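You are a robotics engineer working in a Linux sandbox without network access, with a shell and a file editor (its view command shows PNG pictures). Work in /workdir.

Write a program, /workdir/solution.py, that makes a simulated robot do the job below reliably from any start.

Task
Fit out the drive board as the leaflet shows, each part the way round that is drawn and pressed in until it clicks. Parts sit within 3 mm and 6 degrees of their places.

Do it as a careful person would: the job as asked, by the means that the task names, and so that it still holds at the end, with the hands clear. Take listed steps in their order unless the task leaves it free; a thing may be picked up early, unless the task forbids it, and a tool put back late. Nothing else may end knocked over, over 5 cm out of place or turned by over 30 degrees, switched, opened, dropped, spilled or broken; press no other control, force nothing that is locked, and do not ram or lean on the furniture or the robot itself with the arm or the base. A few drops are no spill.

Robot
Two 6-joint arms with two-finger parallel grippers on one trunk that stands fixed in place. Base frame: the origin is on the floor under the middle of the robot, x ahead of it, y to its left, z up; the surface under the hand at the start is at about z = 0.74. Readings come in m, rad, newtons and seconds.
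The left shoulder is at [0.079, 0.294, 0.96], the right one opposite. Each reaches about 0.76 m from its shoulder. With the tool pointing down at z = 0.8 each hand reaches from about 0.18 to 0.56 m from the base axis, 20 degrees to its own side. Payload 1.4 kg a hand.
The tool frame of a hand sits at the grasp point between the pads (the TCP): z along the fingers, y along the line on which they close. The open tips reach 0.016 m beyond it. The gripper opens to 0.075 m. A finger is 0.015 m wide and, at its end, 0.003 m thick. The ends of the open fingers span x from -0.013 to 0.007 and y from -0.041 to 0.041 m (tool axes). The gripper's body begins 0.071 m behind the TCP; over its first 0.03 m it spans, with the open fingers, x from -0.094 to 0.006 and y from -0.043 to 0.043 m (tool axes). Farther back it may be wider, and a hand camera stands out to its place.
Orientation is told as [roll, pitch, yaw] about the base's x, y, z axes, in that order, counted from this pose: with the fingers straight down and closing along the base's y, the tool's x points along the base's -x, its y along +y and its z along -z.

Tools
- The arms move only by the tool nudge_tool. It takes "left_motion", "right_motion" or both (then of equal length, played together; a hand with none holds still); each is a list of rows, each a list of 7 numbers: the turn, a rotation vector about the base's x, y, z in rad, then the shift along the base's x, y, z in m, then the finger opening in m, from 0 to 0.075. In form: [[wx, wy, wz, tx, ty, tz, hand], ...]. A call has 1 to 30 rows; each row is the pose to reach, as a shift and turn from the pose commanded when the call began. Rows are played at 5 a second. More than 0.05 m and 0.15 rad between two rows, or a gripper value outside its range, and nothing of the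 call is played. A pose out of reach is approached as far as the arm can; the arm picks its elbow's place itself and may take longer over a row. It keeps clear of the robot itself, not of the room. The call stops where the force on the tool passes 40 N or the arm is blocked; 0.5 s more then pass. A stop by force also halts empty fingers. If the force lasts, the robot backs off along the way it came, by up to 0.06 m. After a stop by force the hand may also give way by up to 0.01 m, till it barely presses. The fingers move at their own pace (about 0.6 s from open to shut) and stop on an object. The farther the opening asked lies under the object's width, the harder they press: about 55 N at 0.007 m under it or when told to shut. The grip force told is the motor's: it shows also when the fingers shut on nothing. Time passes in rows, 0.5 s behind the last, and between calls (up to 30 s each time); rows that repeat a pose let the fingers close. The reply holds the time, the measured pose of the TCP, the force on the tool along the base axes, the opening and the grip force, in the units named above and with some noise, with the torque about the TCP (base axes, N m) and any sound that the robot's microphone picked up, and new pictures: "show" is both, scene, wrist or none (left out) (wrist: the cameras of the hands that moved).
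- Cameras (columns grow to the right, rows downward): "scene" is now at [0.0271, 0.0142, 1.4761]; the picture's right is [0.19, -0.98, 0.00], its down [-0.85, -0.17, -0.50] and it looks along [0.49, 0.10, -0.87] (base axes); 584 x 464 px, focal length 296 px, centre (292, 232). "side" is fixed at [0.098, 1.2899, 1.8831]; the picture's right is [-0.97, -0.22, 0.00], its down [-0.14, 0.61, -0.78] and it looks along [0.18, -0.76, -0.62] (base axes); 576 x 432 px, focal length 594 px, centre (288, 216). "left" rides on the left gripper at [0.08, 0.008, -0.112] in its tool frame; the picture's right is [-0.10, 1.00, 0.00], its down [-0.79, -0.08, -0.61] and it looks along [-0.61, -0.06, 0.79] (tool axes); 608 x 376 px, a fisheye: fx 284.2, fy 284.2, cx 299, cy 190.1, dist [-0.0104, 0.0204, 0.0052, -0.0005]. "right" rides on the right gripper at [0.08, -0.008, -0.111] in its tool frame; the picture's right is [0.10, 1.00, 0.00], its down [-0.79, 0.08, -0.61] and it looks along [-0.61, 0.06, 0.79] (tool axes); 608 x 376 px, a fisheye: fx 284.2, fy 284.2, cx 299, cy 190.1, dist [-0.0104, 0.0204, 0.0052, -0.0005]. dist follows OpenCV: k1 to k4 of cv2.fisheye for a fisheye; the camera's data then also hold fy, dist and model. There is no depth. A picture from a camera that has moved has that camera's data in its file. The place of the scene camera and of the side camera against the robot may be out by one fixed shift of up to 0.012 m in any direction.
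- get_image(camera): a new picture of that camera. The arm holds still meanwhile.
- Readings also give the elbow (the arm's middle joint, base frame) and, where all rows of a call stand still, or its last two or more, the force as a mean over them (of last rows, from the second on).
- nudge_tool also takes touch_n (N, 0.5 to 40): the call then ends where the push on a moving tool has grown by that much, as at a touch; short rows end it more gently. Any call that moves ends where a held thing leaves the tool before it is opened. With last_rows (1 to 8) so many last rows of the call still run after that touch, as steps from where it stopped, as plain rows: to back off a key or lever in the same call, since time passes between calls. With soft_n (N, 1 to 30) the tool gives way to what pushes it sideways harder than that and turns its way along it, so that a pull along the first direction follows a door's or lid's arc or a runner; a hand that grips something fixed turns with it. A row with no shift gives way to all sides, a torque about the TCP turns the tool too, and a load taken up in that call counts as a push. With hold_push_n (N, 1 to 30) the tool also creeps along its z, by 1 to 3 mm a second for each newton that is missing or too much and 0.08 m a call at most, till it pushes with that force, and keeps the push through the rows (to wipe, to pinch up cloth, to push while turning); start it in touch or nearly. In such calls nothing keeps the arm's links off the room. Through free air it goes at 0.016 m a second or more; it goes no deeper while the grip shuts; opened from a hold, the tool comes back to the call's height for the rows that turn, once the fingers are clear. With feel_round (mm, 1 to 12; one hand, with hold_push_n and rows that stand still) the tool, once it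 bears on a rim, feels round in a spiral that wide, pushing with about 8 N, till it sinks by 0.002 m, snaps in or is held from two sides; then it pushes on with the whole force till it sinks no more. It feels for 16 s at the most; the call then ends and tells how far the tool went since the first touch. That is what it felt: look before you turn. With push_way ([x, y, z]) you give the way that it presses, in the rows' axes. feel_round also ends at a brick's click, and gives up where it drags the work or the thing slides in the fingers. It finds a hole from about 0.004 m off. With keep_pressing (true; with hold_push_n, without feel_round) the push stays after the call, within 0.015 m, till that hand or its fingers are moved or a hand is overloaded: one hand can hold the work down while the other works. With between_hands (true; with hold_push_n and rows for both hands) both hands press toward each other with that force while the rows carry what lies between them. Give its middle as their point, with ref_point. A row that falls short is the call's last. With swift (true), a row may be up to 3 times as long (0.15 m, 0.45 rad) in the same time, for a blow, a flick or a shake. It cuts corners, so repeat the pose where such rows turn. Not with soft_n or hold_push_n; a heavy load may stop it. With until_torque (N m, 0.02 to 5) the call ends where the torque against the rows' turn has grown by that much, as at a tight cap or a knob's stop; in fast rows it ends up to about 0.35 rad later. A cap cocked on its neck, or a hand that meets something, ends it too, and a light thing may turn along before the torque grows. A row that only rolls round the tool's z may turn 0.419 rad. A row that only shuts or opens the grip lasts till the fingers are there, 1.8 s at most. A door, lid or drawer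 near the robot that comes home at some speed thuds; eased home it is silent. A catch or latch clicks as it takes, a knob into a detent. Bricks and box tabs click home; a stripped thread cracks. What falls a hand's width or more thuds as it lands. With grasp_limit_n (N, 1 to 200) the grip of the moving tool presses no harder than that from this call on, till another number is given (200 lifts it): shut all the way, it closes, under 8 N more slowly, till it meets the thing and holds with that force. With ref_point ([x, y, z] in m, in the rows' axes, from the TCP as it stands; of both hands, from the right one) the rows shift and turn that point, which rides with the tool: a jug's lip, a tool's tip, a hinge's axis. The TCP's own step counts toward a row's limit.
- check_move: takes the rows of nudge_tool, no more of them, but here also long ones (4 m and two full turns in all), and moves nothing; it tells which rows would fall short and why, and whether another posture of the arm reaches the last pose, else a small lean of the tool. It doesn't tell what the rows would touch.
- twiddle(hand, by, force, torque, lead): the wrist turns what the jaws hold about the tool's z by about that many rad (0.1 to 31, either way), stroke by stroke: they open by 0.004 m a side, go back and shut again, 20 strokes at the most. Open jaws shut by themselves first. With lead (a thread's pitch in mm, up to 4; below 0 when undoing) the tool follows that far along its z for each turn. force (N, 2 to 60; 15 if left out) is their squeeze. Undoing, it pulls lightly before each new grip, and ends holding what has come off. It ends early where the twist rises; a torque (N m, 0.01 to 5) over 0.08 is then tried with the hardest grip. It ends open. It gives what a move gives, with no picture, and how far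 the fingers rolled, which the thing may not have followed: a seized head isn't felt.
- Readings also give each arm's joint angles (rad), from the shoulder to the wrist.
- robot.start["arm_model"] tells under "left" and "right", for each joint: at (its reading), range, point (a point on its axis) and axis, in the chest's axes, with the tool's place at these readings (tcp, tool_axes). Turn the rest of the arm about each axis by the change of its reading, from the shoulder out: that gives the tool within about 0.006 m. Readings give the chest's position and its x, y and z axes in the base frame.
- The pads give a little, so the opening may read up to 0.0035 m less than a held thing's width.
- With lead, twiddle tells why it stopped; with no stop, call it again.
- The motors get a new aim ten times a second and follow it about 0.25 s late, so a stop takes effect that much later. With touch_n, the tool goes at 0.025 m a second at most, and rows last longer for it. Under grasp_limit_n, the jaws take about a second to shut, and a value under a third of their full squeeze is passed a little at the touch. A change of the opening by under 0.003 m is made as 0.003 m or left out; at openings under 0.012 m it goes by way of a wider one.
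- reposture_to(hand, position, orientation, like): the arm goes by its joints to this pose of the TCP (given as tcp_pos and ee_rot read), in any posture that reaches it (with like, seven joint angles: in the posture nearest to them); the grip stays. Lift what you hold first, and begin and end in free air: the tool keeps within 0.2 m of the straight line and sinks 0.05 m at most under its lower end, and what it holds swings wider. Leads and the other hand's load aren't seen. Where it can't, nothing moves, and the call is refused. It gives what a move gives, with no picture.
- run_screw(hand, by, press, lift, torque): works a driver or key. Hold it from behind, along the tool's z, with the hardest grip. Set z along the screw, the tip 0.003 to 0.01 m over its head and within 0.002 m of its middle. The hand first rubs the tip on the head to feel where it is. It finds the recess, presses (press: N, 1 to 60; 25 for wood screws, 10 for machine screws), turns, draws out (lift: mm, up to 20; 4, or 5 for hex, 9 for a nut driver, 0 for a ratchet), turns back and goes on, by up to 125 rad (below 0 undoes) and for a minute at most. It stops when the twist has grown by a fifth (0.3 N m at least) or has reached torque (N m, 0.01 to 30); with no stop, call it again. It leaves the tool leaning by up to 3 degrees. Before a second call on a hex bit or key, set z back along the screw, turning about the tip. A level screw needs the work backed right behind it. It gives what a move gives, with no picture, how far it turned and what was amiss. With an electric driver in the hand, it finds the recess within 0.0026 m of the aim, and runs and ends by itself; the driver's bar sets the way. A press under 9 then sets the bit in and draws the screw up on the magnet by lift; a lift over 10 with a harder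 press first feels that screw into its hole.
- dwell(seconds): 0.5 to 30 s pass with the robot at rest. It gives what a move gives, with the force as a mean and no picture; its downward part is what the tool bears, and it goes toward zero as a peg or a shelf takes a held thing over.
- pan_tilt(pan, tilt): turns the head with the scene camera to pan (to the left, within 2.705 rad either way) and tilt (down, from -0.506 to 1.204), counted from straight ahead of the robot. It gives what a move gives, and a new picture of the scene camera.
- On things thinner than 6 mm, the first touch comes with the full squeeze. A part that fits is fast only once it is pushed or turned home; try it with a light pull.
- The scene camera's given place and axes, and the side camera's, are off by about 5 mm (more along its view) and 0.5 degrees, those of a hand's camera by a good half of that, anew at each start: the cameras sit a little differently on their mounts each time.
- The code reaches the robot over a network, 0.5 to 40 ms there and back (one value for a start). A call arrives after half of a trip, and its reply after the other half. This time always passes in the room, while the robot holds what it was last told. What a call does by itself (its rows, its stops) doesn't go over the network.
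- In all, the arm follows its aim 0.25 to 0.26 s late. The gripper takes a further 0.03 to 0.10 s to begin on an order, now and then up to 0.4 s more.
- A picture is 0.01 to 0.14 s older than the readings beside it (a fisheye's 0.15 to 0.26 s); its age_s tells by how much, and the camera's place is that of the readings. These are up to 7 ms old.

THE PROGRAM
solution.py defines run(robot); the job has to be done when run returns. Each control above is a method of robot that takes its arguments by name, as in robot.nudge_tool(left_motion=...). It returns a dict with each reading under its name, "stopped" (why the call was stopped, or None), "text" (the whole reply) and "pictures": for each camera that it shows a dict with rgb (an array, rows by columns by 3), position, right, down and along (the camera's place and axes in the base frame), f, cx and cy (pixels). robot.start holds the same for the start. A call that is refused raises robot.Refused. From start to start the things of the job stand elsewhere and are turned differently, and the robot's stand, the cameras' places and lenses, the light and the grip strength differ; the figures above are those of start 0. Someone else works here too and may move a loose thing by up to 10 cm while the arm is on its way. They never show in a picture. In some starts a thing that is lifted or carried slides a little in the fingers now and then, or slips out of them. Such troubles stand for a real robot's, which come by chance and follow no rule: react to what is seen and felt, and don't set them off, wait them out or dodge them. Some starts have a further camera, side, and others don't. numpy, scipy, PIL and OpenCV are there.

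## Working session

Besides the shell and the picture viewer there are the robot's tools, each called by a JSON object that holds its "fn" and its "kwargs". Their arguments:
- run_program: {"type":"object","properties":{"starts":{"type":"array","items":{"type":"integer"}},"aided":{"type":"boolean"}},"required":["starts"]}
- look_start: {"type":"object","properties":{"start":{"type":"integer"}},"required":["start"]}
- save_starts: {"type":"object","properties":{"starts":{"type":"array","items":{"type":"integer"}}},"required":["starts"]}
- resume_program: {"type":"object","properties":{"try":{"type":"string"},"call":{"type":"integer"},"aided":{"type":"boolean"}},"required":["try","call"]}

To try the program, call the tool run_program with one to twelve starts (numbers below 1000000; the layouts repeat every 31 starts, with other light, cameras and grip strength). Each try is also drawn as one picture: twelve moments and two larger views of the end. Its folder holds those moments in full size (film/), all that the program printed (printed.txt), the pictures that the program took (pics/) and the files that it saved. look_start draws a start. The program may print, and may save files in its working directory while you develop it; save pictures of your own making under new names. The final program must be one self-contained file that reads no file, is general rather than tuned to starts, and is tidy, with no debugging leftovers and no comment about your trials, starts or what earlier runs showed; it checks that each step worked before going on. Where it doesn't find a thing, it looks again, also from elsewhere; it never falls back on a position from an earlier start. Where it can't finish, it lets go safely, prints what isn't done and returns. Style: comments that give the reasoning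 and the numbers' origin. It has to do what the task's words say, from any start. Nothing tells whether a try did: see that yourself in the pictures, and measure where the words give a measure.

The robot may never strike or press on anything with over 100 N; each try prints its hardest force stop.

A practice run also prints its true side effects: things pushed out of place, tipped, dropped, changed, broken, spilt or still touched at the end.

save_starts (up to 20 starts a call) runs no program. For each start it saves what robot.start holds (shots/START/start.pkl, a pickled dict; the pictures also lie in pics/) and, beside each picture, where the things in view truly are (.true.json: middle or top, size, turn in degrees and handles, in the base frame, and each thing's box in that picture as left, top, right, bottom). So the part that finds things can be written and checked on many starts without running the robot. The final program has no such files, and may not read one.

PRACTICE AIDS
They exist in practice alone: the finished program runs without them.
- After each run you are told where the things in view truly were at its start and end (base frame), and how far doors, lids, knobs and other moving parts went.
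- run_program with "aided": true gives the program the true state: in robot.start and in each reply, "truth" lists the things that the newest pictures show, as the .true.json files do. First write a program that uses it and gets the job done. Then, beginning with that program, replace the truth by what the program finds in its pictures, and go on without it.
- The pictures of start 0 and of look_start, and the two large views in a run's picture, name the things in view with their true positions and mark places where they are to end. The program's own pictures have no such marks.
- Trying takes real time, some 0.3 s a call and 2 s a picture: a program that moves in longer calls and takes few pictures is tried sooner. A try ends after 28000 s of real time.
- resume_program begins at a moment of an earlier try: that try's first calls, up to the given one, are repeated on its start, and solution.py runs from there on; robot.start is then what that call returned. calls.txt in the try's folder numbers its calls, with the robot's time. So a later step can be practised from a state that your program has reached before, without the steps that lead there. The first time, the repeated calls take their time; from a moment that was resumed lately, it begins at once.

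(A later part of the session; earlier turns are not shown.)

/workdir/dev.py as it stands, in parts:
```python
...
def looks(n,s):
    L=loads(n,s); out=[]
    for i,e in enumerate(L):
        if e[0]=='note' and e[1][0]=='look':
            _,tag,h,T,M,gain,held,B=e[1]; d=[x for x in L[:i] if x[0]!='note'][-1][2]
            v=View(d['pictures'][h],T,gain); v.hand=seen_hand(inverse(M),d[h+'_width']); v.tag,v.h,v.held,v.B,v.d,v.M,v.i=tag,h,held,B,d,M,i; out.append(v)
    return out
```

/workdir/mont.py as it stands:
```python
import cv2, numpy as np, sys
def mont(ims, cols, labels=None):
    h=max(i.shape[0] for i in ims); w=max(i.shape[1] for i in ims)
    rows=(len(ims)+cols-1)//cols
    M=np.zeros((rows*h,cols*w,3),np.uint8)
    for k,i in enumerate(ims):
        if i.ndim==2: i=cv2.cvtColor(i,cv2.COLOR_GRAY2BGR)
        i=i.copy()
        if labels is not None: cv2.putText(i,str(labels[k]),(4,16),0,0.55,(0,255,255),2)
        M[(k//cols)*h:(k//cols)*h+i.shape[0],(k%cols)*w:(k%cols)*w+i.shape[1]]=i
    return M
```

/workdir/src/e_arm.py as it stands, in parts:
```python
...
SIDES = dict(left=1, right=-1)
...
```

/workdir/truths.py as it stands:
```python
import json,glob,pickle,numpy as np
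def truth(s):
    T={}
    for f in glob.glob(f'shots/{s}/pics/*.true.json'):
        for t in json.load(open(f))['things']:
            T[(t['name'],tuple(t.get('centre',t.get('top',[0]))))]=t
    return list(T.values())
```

```bash
cd /workdir && cat > t18.py <<'E'
from dev import *
V=looks(10,4)
for h in SIDES:
    print(h,' '.join(f"{v.gain[1]:.2f}" for v in V if v.h==h))
    print(h,' '.join(f"{v.gain[0]/v.gain[1]:.2f}/{v.gain[2]/v.gain[1]:.2f}" for v in V[::3] if v.h==h))
    print(h,'finger',' '.join(f"{v.raw[300:330,130:170].mean():.0f}" for v in V if v.h==h))
    print(h,'mean',' '.join(f"{v.raw.mean():.0f}" for v in V if v.h==h))
E
python3 t18.py
```

```text
left 0.86 0.96 0.85 0.85 0.74 0.77 0.85 0.82 0.84 0.97 0.87 0.82 0.81 0.91 0.82 0.91 0.83 0.88 0.80 0.90 0.88 0.83 0.82 0.87 0.90 0.83 0.84 0.86 0.86 0.87 0.83 0.83 0.95 0.85 0.78 0.83 0.79 0.75 0.93 0.90 0.85 0.85 0.83 0.88 0.78 0.86 0.83 0.86 0.85 0.81 0.82 0.89 0.73 0.83 0.87 0.87 0.75 0.82 0.91 0.81 0.85 0.87 0.79 0.85 0.76 0.91 0.89 0.84 0.82 2.88 0.85
left 0.98/1.05 0.98/1.05 0.98/1.05 0.98/1.05 0.97/1.05 0.98/1.05 0.98/1.05 0.97/1.04 0.98/1.04 0.98/1.05 0.98/1.05 0.97/1.04 0.97/1.04 0.98/1.05 0.98/1.04 0.98/1.04 0.97/1.04 0.97/1.04 0.97/1.04 0.98/1.04 0.97/1.04 0.98/1.04 0.97/1.04
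left finger 55 41 54 61 90 113 97 101 114 91 97 126 60 160 183 163 165 165 173 152 142 160 202 145 172 175 166 163 164 161 178 180 156 178 176 74 57 73 35 37 76 120 85 183 207 190 197 192 191 202 201 185 210 150 134 139 34 32 165 183 174 182 207 195 218 178 183 197 200 198 183
left mean 119 109 120 121 129 124 113 112 114 100 111 113 127 117 127 117 122 114 123 112 112 122 125 113 113 130 127 124 124 122 129 130 114 128 135 142 147 156 96 100 100 100 102 127 137 124 129 120 126 131 131 118 154 137 133 131 125 115 106 124 115 127 138 131 145 115 124 131 133 125 134
right 0.86 0.79 0.79 0.86 0.82 0.81 0.89 0.80 0.80 0.87 0.78 0.84 0.79 0.78 0.91 0.77 0.84 0.85 0.87 0.80 0.81 0.81 0.78 0.86 0.80 0.82 0.80 0.82 0.76 0.82 0.81 0.85 0.86 0.79 0.86 0.78 0.81 0.88 0.84 0.76 0.86 0.74 0.80 0.77 0.77 0.90 0.81 0.83 0.78 0.76 0.72 0.72 0.82 0.71 0.78 0.71 0.76 0.87 0.84 0.79 0.80 0.74 0.73 0.99 0.72 0.73 0.66 0.71 0.75 0.76 0.79 0.78 0.75 0.70 0.71
right 0.91/1.08 0.92/1.09 0.92/1.09 0.92/1.09 0.92/1.08 0.90/1.07 0.92/1.09 0.92/1.09 0.92/1.08 0.92/1.09 0.92/1.09 0.91/1.08 0.92/1.09 0.92/1.09 0.92/1.09 0.91/1.09 0.91/1.09 0.91/1.08 0.91/1.08 0.91/1.07 0.90/1.08 0.91/1.08 0.91/1.08 0.91/1.08 0.91/1.08 0.91/1.08
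right finger 101 116 109 142 173 177 162 113 165 137 159 103 178 108 59 97 174 175 172 187 187 181 107 113 100 181 180 173 182 162 185 125 136 138 141 150 149 140 146 160 138 159 152 154 195 191 190 128 138 142 151 166 132 153 142 168 145 84 175 112 76 94 210 183 213 140 155 145 141 163 142 142 152 190 155
right mean 138 148 150 137 144 146 134 148 149 137 152 141 148 123 106 122 129 126 122 132 130 133 129 114 126 139 141 138 147 136 139 135 132 146 126 136 129 119 122 136 120 138 128 140 146 132 141 122 130 132 140 137 122 140 129 138 133 126 128 135 117 127 125 102 128 136 148 139 133 132 127 129 133 142 140
```

```bash
cd /workdir && ls && wc -l src/* && cat src/a_geometry.py src/b_shapes.py
```

```text
__pycache__
board.pkl
board2.pkl
build.sh
dev.py
ex1.py
ex2.py
ex3.py
ex4.py
ex5.py
fitboard.py
fitfing.py
fitparts.py
kin0.py
lg.py
mont.py
pics
rec.py
runs
sfm.pkl
sfm.py
shots
solution.py
src
src_v1
start0
sweep.py
t1.py
t10.py
t11.py
t12.py
t13.py
t14.py
t15.py
t16.py
t17.py
t18.py
t2.py
t3.py
t4.py
t5.py
t6.py
t7.py
t8.py
t9.py
truths.py
v
   63 src/a_geometry.py
   83 src/b_shapes.py
  155 src/c_models.py
  245 src/d_vision.py
  242 src/e_arm.py
  308 src/f_plan.py
  192 src/g_bench.py
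   77 src/h_travel.py
 1365 total
import functools
import itertools

import cv2
import numpy as np
from scipy.spatial import ConvexHull
from scipy.spatial.distance import cdist
from scipy.spatial.transform import Rotation

MM = 0.001
DEG = np.pi / 180
EX, EY, EZ = np.eye(3)

# ---------------------------------------------------------------- geometry


def turn(vector):
    return cv2.Rodrigues(np.asarray(vector, float))[0]


def turn_vector(R):
    return Rotation.from_matrix(R[:3, :3]).as_rotvec()


def pose(R=None, p=(0, 0, 0)):
    T = np.eye(4)
    if R is not None:
        T[:3, :3] = R
    T[:3, 3] = p
    return T


def inverse(T):
    return pose(T[:3, :3].T, -T[:3, :3].T @ T[:3, 3])


def carry(T, points):
    return np.asarray(points, float) @ T[:3, :3].T + T[:3, 3]


def shifted(T, by):
    return pose(T[:3, :3], T[:3, 3] + by)


def twisted(T, twist):
    """T turned by twist[:3] about its own origin and shifted by twist[3:], both in the outer frame."""
    return pose(turn(twist[:3]) @ T[:3, :3], T[:3, 3] + twist[3:])


def twist_between(A, B):
    return np.r_[turn_vector(B[:3, :3] @ A[:3, :3].T), B[:3, 3] - A[:3, 3]]


def gap(A, B):
    """Distance (m) and angle (rad) between two poses."""
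    twist = twist_between(A, B)
    return np.linalg.norm(twist[3:]), np.linalg.norm(twist[:3])


def unit(v):
    return v / (np.linalg.norm(v, axis=-1, keepdims=True) + 1e-12)


# ---------------------------------------------------------------- shapes made of convex solids

# Typical colours (RGB) of each material on upright faces and on top, in pictures that are balanced on the bench mat.
COLOURS = dict(
    mat=((90, 110, 100), (132, 157, 144)), pcb=((31, 60, 42), (52, 106, 72)), black=((16, 18, 16), (31, 31, 31)),
    grey=((22, 25, 22), (62, 63, 62)), steel=((86, 92, 87), (155, 158, 152)), white=((88, 92, 80), (200, 197, 190)),
    red=((88, 35, 31), (144, 55, 53)), purple=((41, 30, 60), (81, 60, 116)), yellow=((98, 82, 24), (220, 195, 50)),
    green=((30, 75, 41), (64, 165, 90)), blue=((27, 50, 86), (72, 120, 200)), orange=((90, 46, 22), (219, 112, 57)),
    gold=((82, 68, 28), (145, 120, 47)), navy=((29, 38, 56), (43, 55, 82)), pink=((94, 57, 59), (185, 131, 140)),
    socket=((18, 55, 25), (70, 140, 88)), finger=((44, 45, 44), (52, 53, 52)), wire=((60, 25, 22), (108, 55, 46)))
MATERIALS = list(COLOURS)
# A face is a material on an upright side (even numbers) or on top (odd ones).
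PALETTE = np.array(list(COLOURS.values()), float).reshape(-1, 3)
MAT_SHADE, MAT_FACE, PCB_FACE = 0, 1, 3


class Solid:
    """The convex hull of some points (mm), with its face planes and its sharp edges (m)."""

    def __init__(self, points, material, edges=True):
        self.points = np.asarray(points, float) * MM
        self.material = MATERIALS.index(material)
        equations = ConvexHull(self.points).equations
        self.planes = equations[np.unique(equations.round(5) + 0.0, axis=0, return_index=True)[1]]
        self.centre = self.points.mean(0)
        self.radius = np.linalg.norm(self.points - self.centre, axis=1).max()
        on = np.abs(self.points @ self.planes[:, :3].T + self.planes[:, 3]) < 1e-7
        pairs = itertools.combinations(range(len(self.points)), 2)
        self.edges = [(i, j) for i, j in pairs if edges and (on[i] & on[j]).sum() >= 2]


def box(xs, ys, zs, material, edges=True):
    """A box from its ranges in mm; a single number stands for that width about zero."""
    spans = [(-s / 2, s / 2) if np.isscalar(s) else s for s in (xs, ys, zs)]
    return Solid(list(itertools.product(*spans)), material, edges)


def about(middle, width):
    return middle - width / 2, middle + width / 2


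class Shape:
    """A rigid set of solids, with points spread along their edges for fitting to pictures."""

    def __init__(self, solids, spacing=1.5):
        self.solids = solids
        self.corners = np.vstack([s.points for s in solids])
        self.centres = np.array([s.centre for s in solids])
        self.radii = np.array([s.radius for s in solids])
        rows = [np.zeros((0, 7))]
        for k, s in enumerate(solids):
            for i, j in s.edges:
                a, b = s.points[i], s.points[j]
                n = int(min(np.linalg.norm(b - a) / (spacing * MM), 60))
                f = (np.arange(n)[:, None] + 1) / (n + 1)
                rows.append(np.c_[a + f * (b - a), np.tile(unit(b - a), (n, 1)), np.full(n, k)])
        rows = np.vstack(rows)
        self.edge_points, self.edge_ways, self.edge_solid = rows[:, :3], rows[:, 3:6], rows[:, 6].astype(int)


def cast(scene, origin, rays):
    """First hits of unit rays on a list of (shape, pose): depth, thing, solid, material and face normal."""
    n = len(rays)
    depth, normal = np.full(n, np.inf), np.zeros((n, 3))
    thing, solid, material = np.full((3, n), -1)
    for number, (shape, T) in enumerate(scene):
        o, d = (origin - T[:3, 3]) @ T[:3, :3], rays @ T[:3, :3]
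        to = shape.centres - o
        reach = np.sqrt(np.maximum((to ** 2).sum(1) - shape.radii ** 2, 0))
        near = to @ d.T >= np.where(reach > 0, reach, -np.inf)[:, None]
        for k in np.flatnonzero(near.any(1)):
            s, idx = shape.solids[k], np.flatnonzero(near[k])
            rate = s.planes[:, :3] @ d[idx].T + 1e-15
            t = -(s.planes[:, :3] @ o + s.planes[:, 3])[:, None] / rate
            enter = np.where(rate < 0, t, -np.inf)
            first = enter.max(0)
            hit = (first < np.where(rate > 0, t, np.inf).min(0)) & (first > 0) & (first < depth[idx])
            idx = idx[hit]
            depth[idx], thing[idx], solid[idx], material[idx] = first[hit], number, k, s.material
            normal[idx] = s.planes[enter[:, hit].argmax(0), :3] @ T[:3, :3].T
    return depth, thing, solid, material, normal
```

```bash
cd /workdir && cat src/c_models.py src/d_vision.py
```

```text
# ---------------------------------------------------------------- the things of the job
# All sizes are in mm and were measured on close pictures. The board's frame has its origin in the middle of the
# circuit board's top, x to the back, y to the left. A part's frame lies under its pins, turned as the leaflet draws it.

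BENCH = 0.74
BOARD_HEIGHT = 28 * MM


def finger_solids(side, rings):
    """A finger with its pad in the plane y = 0, from rings of (z, thickness, front x, back x) in the tool's frame."""
    corners = [[(x, side * y, z) for x in (front, back) for y in (0, thick)] for z, thick, front, back in rings]
    return [Solid(a + b, "finger") for a, b in zip(corners, corners[1:])]


# The fingers as the hand's own camera sees their outline.
SEEN_RINGS = [(16, 1.8, 6.5, -6.9), (-12, 6.8, 6.5, -27.3), (-50, 22.7, 6.5, -49.9)]
SEEN_FINGERS = {side: Shape(finger_solids(side, SEEN_RINGS)
                            + [box((-94, 6.5), sorted((0, 25 * side)), (-100, -50.01), "finger", edges=False)])
                for side in (1, -1)}
SEEN_PALM = Shape([box((-94, 6.5), 86, (-100, -62), "finger", edges=False)])


def seen_hand(T, opening):
    return [(SEEN_FINGERS[side], T @ pose(p=EY * side * opening / 2)) for side in (1, -1)] + [(SEEN_PALM, T)]


def both_fingers(opening):
    return Shape([Solid(s.points / MM + EY * side * opening / 2 / MM, "finger", bool(s.edges))
                  for side in (1, -1) for s in SEEN_FINGERS[side].solids] + SEEN_PALM.solids)


def resting_poses(shape, weight_centre):
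    """The poses in which a shape lies still on a level top, with the angle (rad) that it takes to tip each over."""
    hull, rests = ConvexHull(shape.corners), []
    for plane in hull.equations[np.unique(hull.equations.round(4) + 0.0, axis=0, return_index=True)[1]]:
        R = Rotation.align_vectors([-EZ], [plane[:3]])[0].as_matrix()
        points = (shape.corners - weight_centre) @ R.T
        height = -points[:, 2].min()
        foot = points[points[:, 2] < 1e-6 - height, :2]
        tip = np.arctan2(-ConvexHull(foot, qhull_options="QJ").equations[:, 2].max(), height)
        if tip > 7 * DEG:
            rests.append((pose(R, EZ * height - R @ weight_centre), tip))
    return rests


class Kind:
    """A kind of thing: its shape, the colour that gives it away, and how it may be held.

    A grip is a block of the part, the axis (0: x, 1: y, 2: z) along which the jaws close on it, and its cost for
    plugging in: best are jaws that close across the slot, for they centre the part where it matters. A grip
    without that cost is over the pins, and only good for moving the part on the bench.
    """

    def __init__(self, name, colour, solids, weight_centre=None, grips=(), either_way=False):
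        self.name, self.colour, self.shape = name, colour, Shape(solids, 1.0 if grips else 2.0)
        self.grips, self.either_way = grips, either_way
        self.middle = (self.shape.corners.min(0) + self.shape.corners.max(0)) / 2
        self.radius = np.linalg.norm(self.shape.corners - self.middle, axis=1).max()
        self.rests = resting_poses(self.shape, np.array(weight_centre) * MM) if grips else [(np.eye(4), 1.0)]
        # A part that is the same either way round looks alike on opposite sides.
        self.distinct_rests = [(T, tip) for T, tip in self.rests if not either_way or T[2, :2].sum() > -0.1]
        self.raised = 0


def driver(colour, length, sink_material, height):
    sink, plate = box(20, 20, (10.6, height), sink_material), box(length, 30, (9, 10.6), colour)
    pins = length / 2 - 6
    solids = [sink, plate, box(about(length / 2 - 3.5, 4.3), 22.4, (10.6, 10.65), "white"),
              box(about(pins, 4.9), 24, (0, 9), "black"), box(about(-pins, 4.9), 16, (0, 9), "black")]
    return Kind(colour + " driver", colour, solids, (0, 0, height / 2), [(sink, 0, 0.2), (sink, 1, 0)])


def fuse(colour):
    solids = [box(29, 8.8, (12, 30.3), colour), box(30, 10, (30.3, 34), colour)]
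    solids += [box(about(x, 7.5), 1, (0, 12), "steel") for x in (-8.15, 8.15)]
    body = box(30, 10, (12, 34), colour)
    grips = [(body, 0, 2), (body, 1, 0), (box(22, 10, (0, 34), colour), 2, None)]
    return Kind(colour + " fuse", colour, solids, (0, 0, 22), grips, True)


def relay():
    body = box(28, 28, (11, 36), "grey")
    solids = [body, box(22.7, 7, (36, 36.05), "steel")]
    solids += [box(about(x, 6.1), about(y, 0.8), (0, 11), "gold") for x in (-8.2, 8.2) for y in (-8.6, 8.6)]
    return Kind("relay", "grey", solids, (0, 0, 22), [(body, 0, 0.8), (body, 1, 0), (box(22, 18, (0, 36), "grey"), 2, None)], True)


def jumper():
    body = box(22, 14, (9.4, 26.2), "orange")
    solids = [body, box(16.2, 8, (0, 9.4), "orange"), box(14, 3, (26.2, 34), "wire", edges=False)]
    return Kind("loop jumper", "orange", solids, (0, 0, 16), [(body, 0, 0.8), (body, 1, 0)], True)


def card():
    cover = box((-8, -0.8), 44, (24, 54), "steel")
    solids = [cover, box(1.6, 80, (8, 56), "navy"), box((0.8, 3.8), 44, (24, 54), "black"),
              box(1.6, about(-6, 57), (0, 8), "gold")]
    return Kind("processor card", "navy", solids, (-2, 0, 35), [(cover, 1, 0), (box((-8, 3.8), 44, (24, 54), "steel"), 0, 0)])


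CARD, RELAY, JUMPER = card(), relay(), jumper()
RED, PURPLE = driver("red", 40, "black", 30.6), driver("purple", 34, "steel", 25.6)
BLUE, GREEN, YELLOW = fuse("blue"), fuse("green"), fuse("yellow")

STAND = Kind("card stand", "pink", [box(44, 84, (0, 5), "pink"), box(12, about(-6.4, 66), (5, 16), "pink")])
CARD.distinct_rests.append((pose(p=EZ * 8 * MM), 0))
HOLDER = Kind("fuse holder", "pink", [box(184, 48, (0, 5), "pink"), box(about(69, 16), 26, (5, 15), "pink")]
              + [box(about(x, 16), 36, (5, 20), "pink") for x in (-69, -23, 23)])
TRAY = Kind("scrap tray", "red", [box(150, 100, (0, 28), "red")], either_way=True)


class Seat:
    """A place on the board: the kind that goes there, its pose when home, and how deep the socket is."""

    def __init__(self, name, kind, x, y, z, mouth):
        self.name, self.kind, self.T, self.depth = name, kind, pose(p=np.array([x, y, z]) * MM), (mouth - z) * MM


# The leaflet's steps 2 to 7. Within a step, the places farthest from the side that the hand comes from are first.
STEPS = [
    [Seat("CPU", CARD, 74.1, 0, 1.5, 9.5)],
    [Seat(f"axis {3 - k}", RED, 18, 20 + 40 * k, 0, 5.3) for k in range(3)],
    [Seat(f"axis {4 + k}", PURPLE, 18, -20 - 40 * k, 0, 5.3) for k in range(3)],
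    [Seat("fuse", kind, -55, y, 1.7, 13.7) for kind, y in ((BLUE, 48), (GREEN, 76), (YELLOW, 104))],
    [Seat("brake", RELAY, -55, -2, 1.65, 12.65), Seat("power", RELAY, -55, -50, 1.65, 12.65)],
    [Seat("stop loop", JUMPER, -55, -100, 0.3, 9.7)],
]
SEATS = [seat for step in STEPS for seat in step]


def board_shape():
    solids = [box(184, 250, (-1.6, 0), "pcb"), box(191.4, 257.4, (-28, -2.7), "steel"),
              box(about(74.1, 9.1), about(-6.07, 62.1), (0, 9.5), "white"),
              box(about(77, 12), (-117, -73), (0, 15), "black", edges=False)]
    for x, side in itertools.product((-70, 70), (1, -1)):
        solids += [box(about(x, 22), about(138 * side, 20), (-28, -25), "steel", edges=False),
                   box(about(x, 10), about(140 * side, 10), (-25, -19), "steel", edges=False)]
    for seat in SEATS:
        x, y = seat.T[:2, 3] / MM
        if seat.kind in (RED, PURPLE):
            pins = 14 if seat.kind is RED else 11
            solids += [box(about(x + a, 9.3), about(y, w), (0, 5.3), "black") for a, w in ((pins, 28.35), (-pins, 20.35))]
        elif seat.kind is RELAY:
            solids += [box(about(x, 31.8), about(y, 31.8), (0, 12.65), "grey")]
        elif seat.kind is JUMPER:
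            solids += [box(about(x, 20.8), about(y, 13), (0, 9.7), "socket"), box(about(x, 17), about(y, 9), (1, 9.75), "black")]
        elif seat.kind is not CARD:
            solids += [box(about(x, 33.7), about(y, 12.85), (0, 13.7), "grey"),
                       box(about(-81, 10.2), about(y, 20.4), (-1, 0.05), seat.kind.colour)]
    return Shape(solids, 2.0)


BOARD = board_shape()


# ---------------------------------------------------------------- pictures and fitting


def tone(rgb):
    """Log colour as (lightness, red-green, blue-green). Lightness counts less, since shade changes it."""
    c = np.log(np.maximum(rgb, 0) + 14.0)
    return np.stack([0.2 * c.sum(-1), c[..., 0] - c[..., 1], c[..., 2] - c[..., 1]], -1)


class View:
    """One picture with its lens and the camera's pose in the world."""

    def __init__(self, picture, T=None, gain=(1, 1, 1)):
        self.raw = np.asarray(picture["rgb"], np.float32)
        self.gain, self.rgb = np.array(gain), self.raw * np.float32(gain)
        self.f = np.array([picture["f"], picture.get("fy", picture["f"])])
        self.c = np.array([picture["cx"], picture["cy"]]) - 0.5
        self.k = picture.get("dist")
        self.told = pose(np.c_[picture["right"], picture["down"], picture["along"]], picture["position"])
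        self.told[:3, :3] = Rotation.from_matrix(self.told[:3, :3]).as_matrix()
        self.T = self.told if T is None else T
        self.hand = []  # the gripper's own shapes, in the camera's frame
        self.backdrop = (None,)

    def bend(self, angle):
        a, k = angle ** 2, self.k
        return angle * (1 + a * (k[0] + a * (k[1] + a * (k[2] + a * k[3]))))

    def pixels(self, points):
        """Pixels of points that are given in the camera's frame."""
        if self.k is None:
            return self.c + self.f * points[..., :2] / np.maximum(points[..., 2:], 1e-6)
        r = np.hypot(points[..., :1], points[..., 1:2]) + 1e-12
        return self.c + self.f * points[..., :2] / r * self.bend(np.arctan2(r, points[..., 2:]))

    def project(self, points):
        return self.pixels((np.asarray(points, float) - self.T[:3, 3]) @ self.T[:3, :3])

    def rays(self, uv):
        xy = (np.reshape(uv, (-1, 2)) - self.c) / self.f
        if self.k is None:
            return unit(np.c_[xy, np.ones(len(xy))]) @ self.T[:3, :3].T
        r = np.linalg.norm(xy, axis=1, keepdims=True) + 1e-12
        table = np.linspace(0, 1.5, 600)
        angle = np.interp(r, self.bend(table), table)
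        return np.c_[xy / r * np.sin(angle), np.cos(angle)] @ self.T[:3, :3].T

    def on_plane(self, uv, z):
        d = self.rays(uv)
        return self.T[:3, 3] + d * ((z - self.T[2, 3]) / np.minimum(d[:, 2:], -1e-3))

    def shows(self, uv, margin=3):
        """Whether pixels lie in the picture and, for a fisheye, in its lit circle (1.03 focal lengths)."""
        size = np.array(self.rgb.shape[1::-1])
        inside = ((uv > margin) & (uv < size - 1 - margin)).all(-1)
        return inside if self.k is None else inside & (np.linalg.norm(uv - self.c, axis=-1) < 1.03 * self.f[0] - margin)

    def sample(self, uv, image=None):
        flat = np.float32(uv).reshape(-1, 2)
        count = len(flat)
        flat = np.vstack([flat, np.zeros((256 - count % 256, 2), np.float32)]).reshape(-1, 256, 2)
        out = cv2.remap(self.rgb if image is None else image, flat, None, cv2.INTER_CUBIC)
        return out.reshape(flat.shape[0] * 256, -1)[:count].reshape(*np.shape(uv)[:-1], -1)

    def with_hand(self, scene):
        return list(scene) + [(shape, self.T @ T) for shape, T in self.hand]


def painted(material, normal):
    """Expected colour of faces, between that of a side and that of a top."""
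    up = np.clip(normal[..., 2:], 0, 1)
    return PALETTE[2 * material] * (1 - up) + PALETTE[2 * material + 1] * up


class Edges:
    """Where a shape's visible edges may lie in a picture: a few candidates on the normal of each edge point."""

    def __init__(self, view, shape, T, others, reach):
        self.view = view
        points, ways = carry(T, shape.edge_points), shape.edge_ways @ T[:3, :3].T
        uv = view.project(points)
        along = view.project(points + 0.2 * MM * ways) - uv
        keep = np.flatnonzero(view.shows(uv, 4) & (np.linalg.norm(along, axis=1) > 0.03))
        uv, across = uv[keep], unit(along[keep])[:, ::-1] * [1, -1]
        # Rays to both sides tell what an edge parts. Edges with another within 1.6 px blur into it and are left out.
        probes = uv[:, None] + across[:, None] * np.array([-1.6, -0.15, 0.15, 1.6])[:, None]
        hits = cast(view.with_hand([(shape, T)] + list(others)), view.T[:3, 3], view.rays(probes))
        depth, thing, solid, material, normal = (h.reshape(len(keep), 4, *h.shape[1:]) for h in hits)
        alike = (material[:, 1:] == material[:, :-1]) & (np.abs(np.diff(normal, axis=1)).sum(-1) < 0.3)
        distance = np.linalg.norm(points[keep] - view.T[:3, 3], axis=1)[:, None]
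        own = (thing == 0) & (solid == shape.edge_solid[keep, None]) & (np.abs(depth - distance) < 0.012 * distance)
        hidden = (depth[:, 1:3] < 0.988 * distance).any(1)
        good = alike[:, 0] & alike[:, 2] & ~alike[:, 1] & own[:, 1:3].any(1) & ~hidden
        self.index = keep[good]
        self.points, self.uv, self.across = shape.edge_points[self.index], uv[good], across[good]
        material, normal = material[good, 1:3], normal[good, 1:3]
        self.crease = material[:, 0] == material[:, 1]
        self.offset, self.worth = self.search(material, tone(painted(material, normal)), reach)

    def search(self, material, expected, reach, most=3):
        if not len(self.uv):
            return np.zeros((2, 0, most))
        s = np.arange(-reach - 2, reach + 2.1, 0.5)
        line = self.uv[:, None] + self.across[:, None] * s[:, None]
        side = self.across[:, None, ::-1] * [0.8, -0.8]
        profile = self.view.sample(np.stack([line - side, line, line + side])).mean(0)
        step = np.linalg.norm(profile[:, 5:-3] - profile[:, 3:-5], axis=-1)
        low = np.linalg.norm(profile[:, 4:-4] - profile[:, 2:-6], axis=-1)
        high = np.linalg.norm(profile[:, 6:-2] - profile[:, 4:-4], axis=-1)
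        peak = (step >= low) & (step > high)
        offset = s[4:-4] + 0.25 * (low - high) / np.minimum(low + high - 2 * step, -1e-6) * peak
        # An edge counts by its contrast and by how much more each side looks like its own face than the other side does.
        sides = tone(np.stack([profile[:, 1:-7], profile[:, 7:-1]]))
        miss = np.linalg.norm(sides[:, None] - expected.transpose(1, 0, 2)[None, :, :, None], axis=-1)
        known = (material >= 0).T[:, :, None]
        better = (known[0] * (miss[1, 0] - miss[0, 0]) + known[1] * (miss[0, 1] - miss[1, 1])) / known.sum(0)
        worst = np.maximum(known[0] * miss[0, 0], known[1] * miss[1, 1])
        order = np.where(self.crease[:, None], 0.4, 1 / (1 + np.exp(-np.clip(better / 0.05, -20, 20))))
        worth = peak * step ** 2 / (step ** 2 + 14 ** 2) * order / (1 + (worst / 0.6) ** 4)
        best = np.argsort(-worth / (1 + (offset / (reach + 1)) ** 2), axis=1)[:, :most]
        return np.take_along_axis(offset, best, 1), np.take_along_axis(worth, best, 1)

    def travel(self, T):
        """How far (px) the edge points have moved along their normals with the shape at pose T."""
        return ((self.view.project(carry(T, self.points)) - self.uv) * self.across).sum(1)

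    def match(self, T, spread):
        """For each edge point the way (px) to its likeliest candidate, and that candidate's weight."""
        miss = self.offset - self.travel(T)[:, None]
        weight = self.worth / (1 + (miss / spread) ** 2) ** 2
        best = weight.argmax(1)[:, None]
        return np.take_along_axis(miss, best, 1)[:, 0], np.take_along_axis(weight, best, 1)[:, 0]


class Fit:
    """A fitted pose, the share of visible edge points that found their edge, their number, and the pose's information."""

    def __init__(self, T, share, count, information):
        self.T, self.share, self.count, self.information = T, share, count, information


def stiffness(turns, shifts, R=np.eye(3)):
    """Information matrix of a pose that is known to these deviations (degrees, mm) along the axes of R."""
    frame = np.kron(np.eye(2), R[:3, :3])
    deviation = np.r_[np.broadcast_to(turns, 3) * DEG, np.broadcast_to(shifts, 3) * MM]
    return frame @ np.diag(deviation ** -2.0) @ frame.T


def fit_edges(views, shape, T, prior, others=(), reaches=(6, 3), anchor=None):
    """Move a shape till its edges lie on those in the pictures; the prior holds it toward the anchor."""
    anchor = T if anchor is None else anchor
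    for reach in reaches:
        found = [Edges(view, shape, T, others, reach) for view in views]
        slopes = [np.stack([e.travel(twisted(T, 1e-4 * d)) for d in np.eye(6)], 1) / 1e-4 for e in found]
        J = np.vstack(slopes)
        for spread in np.geomspace(reach, 0.7, 8):
            miss, weight = np.hstack([e.match(T, spread) for e in found])
            # Neighbouring points share their errors, so each is taken as good to about a pixel only.
            information = J.T @ (J * weight[:, None])
            step = np.linalg.solve(information + prior, J.T @ (weight * miss) + prior @ twist_between(T, anchor))
            T = twisted(T, step)
    weight = np.hstack([e.match(T, 1.0)[1] for e in found])
    sharp = ~np.hstack([e.crease for e in found])
    return Fit(T, weight[sharp].sum() / max(sharp.sum(), 8), int(sharp.sum()), information)


def usual_colour(colours):
    """The commonest colour among samples, by a mean shift from their median."""
    tones = tone(colours)
    middle = np.median(tones, 0)
    for width in (0.25, 0.18, 0.12, 0.09, 0.07, 0.07):
        weight = np.exp(-0.5 * (((tones - middle) / [2, 1, 1] / width) ** 2).sum(1)) + 1e-12
        middle = weight @ tones / weight.sum()
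    return weight @ colours / weight.sum()


def tone_scales():
    """For each face, the matrix that turns a miss in tone into deviations.

    Gloss and the camera's saturation change a colour's strength by a quarter, its hue much less. Dark faces are noisy,
    and steel may be anything from dull to glaring. The mat is the colour that pictures are balanced on.
    """
    scales = []
    for face, (colour, (_, a, b)) in enumerate(zip(PALETTE, tone(PALETTE))):
        strength, noise = np.hypot(a, b), 2.5 / (colour.mean() + 14)
        light = 0.2 if MATERIALS[face // 2] in ("steel", "gold", "black", "finger") or face % 2 == 0 else 0.16
        spread = (light, 0.06, 0.04) if face <= MAT_FACE else (light, 0.035 + noise + 0.27 * strength, 0.035 + noise + 0.08 * strength)
        c, s = unit(np.array([a + 1e-6, b]))
        scales.append(np.array([[1, 0, 0], [0, c, s], [0, -s, c]]) / np.array(spread)[:, None])
    return np.float32(scales)


FACE_TONES, FACE_SCALES = np.float32(tone(PALETTE)), tone_scales()


def likeness(tones, face):
    miss = np.einsum("...ij,...j->...i", FACE_SCALES[face], tones - FACE_TONES[face])
    return np.exp(-0.5 * (miss ** 2).sum(-1))


def faces_of(hits):
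    return np.where(hits[3] >= 0, 2 * hits[3] + (hits[4][:, 2] > 0.5), -1)


class Patch:
    """A square piece of a picture round a point, for laying drawings of a shape over it at every shift up to a reach."""

    def __init__(self, view, point, radius, reach, others=(), size=22):
        self.view, self.point = view, point
        distance = np.linalg.norm(point - view.T[:3, 3])
        per_metre = view.f[0] / distance * (1.15 if view.k is not None else 1.35)
        self.stride = max(1.0, radius * per_metre / size)
        inner, self.play = (int(r * per_metre / self.stride) + 1 for r in (radius, reach))
        steps = np.arange(-inner - self.play, inner + self.play + 1) * self.stride
        self.centre = view.project(point)
        uv = self.centre + np.stack(np.meshgrid(steps, steps), -1)
        self.tones = tone(view.sample(uv, cv2.GaussianBlur(view.rgb, (0, 0), 0.3 * self.stride)))
        self.rays = view.rays(uv[self.play:-self.play, self.play:-self.play])
        self.side = 2 * inner + 1
        hits = cast(view.with_hand(others), view.T[:3, 3], view.rays(uv))
        behind = faces_of(hits).reshape(uv.shape[:2])
        self.open = view.shows(uv, 1) & (hits[0].reshape(uv.shape[:2]) > distance - 0.3 * radius)
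        # What the pixel would be without the thing: the mat, lit or in shade, or whatever else is known to be there.
        self.without = np.maximum.reduce([likeness(self.tones, f) for f in
                                          (MAT_FACE, MAT_SHADE, np.where(behind < 0, MAT_FACE, behind))])
        self.evidence = {}

    def best(self, shape, T):
        """The best shift for a shape at a pose: the evidence for it there (log odds times pixels), and its pixel."""
        faces = faces_of(cast([(shape, T)], self.view.T[:3, 3], self.rays)).reshape(self.side, self.side)
        total = np.zeros((2 * self.play + 1,) * 2, np.float32)
        for face in np.unique(faces[faces >= 0]):
            if face not in self.evidence:
                odds = (likeness(self.tones, face) + 0.04) / (self.without + 0.1)
                self.evidence[face] = np.float32(np.log(odds) * self.open)
            total += cv2.matchTemplate(self.evidence[face], np.float32(faces == face), cv2.TM_CCORR)
        _, score, _, at = cv2.minMaxLoc(total)
        return score / max((faces >= 0).sum(), 1), score * self.stride ** 2, self.centre + (np.array(at) - self.play) * self.stride

    def slide(self, shape, T):
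        """As best, but with the pose slid level to where it fits."""
        mean, score, pixel = self.best(shape, T)
        return mean, score, shifted(T, self.view.on_plane(pixel, self.point[2])[0] - self.point)
```

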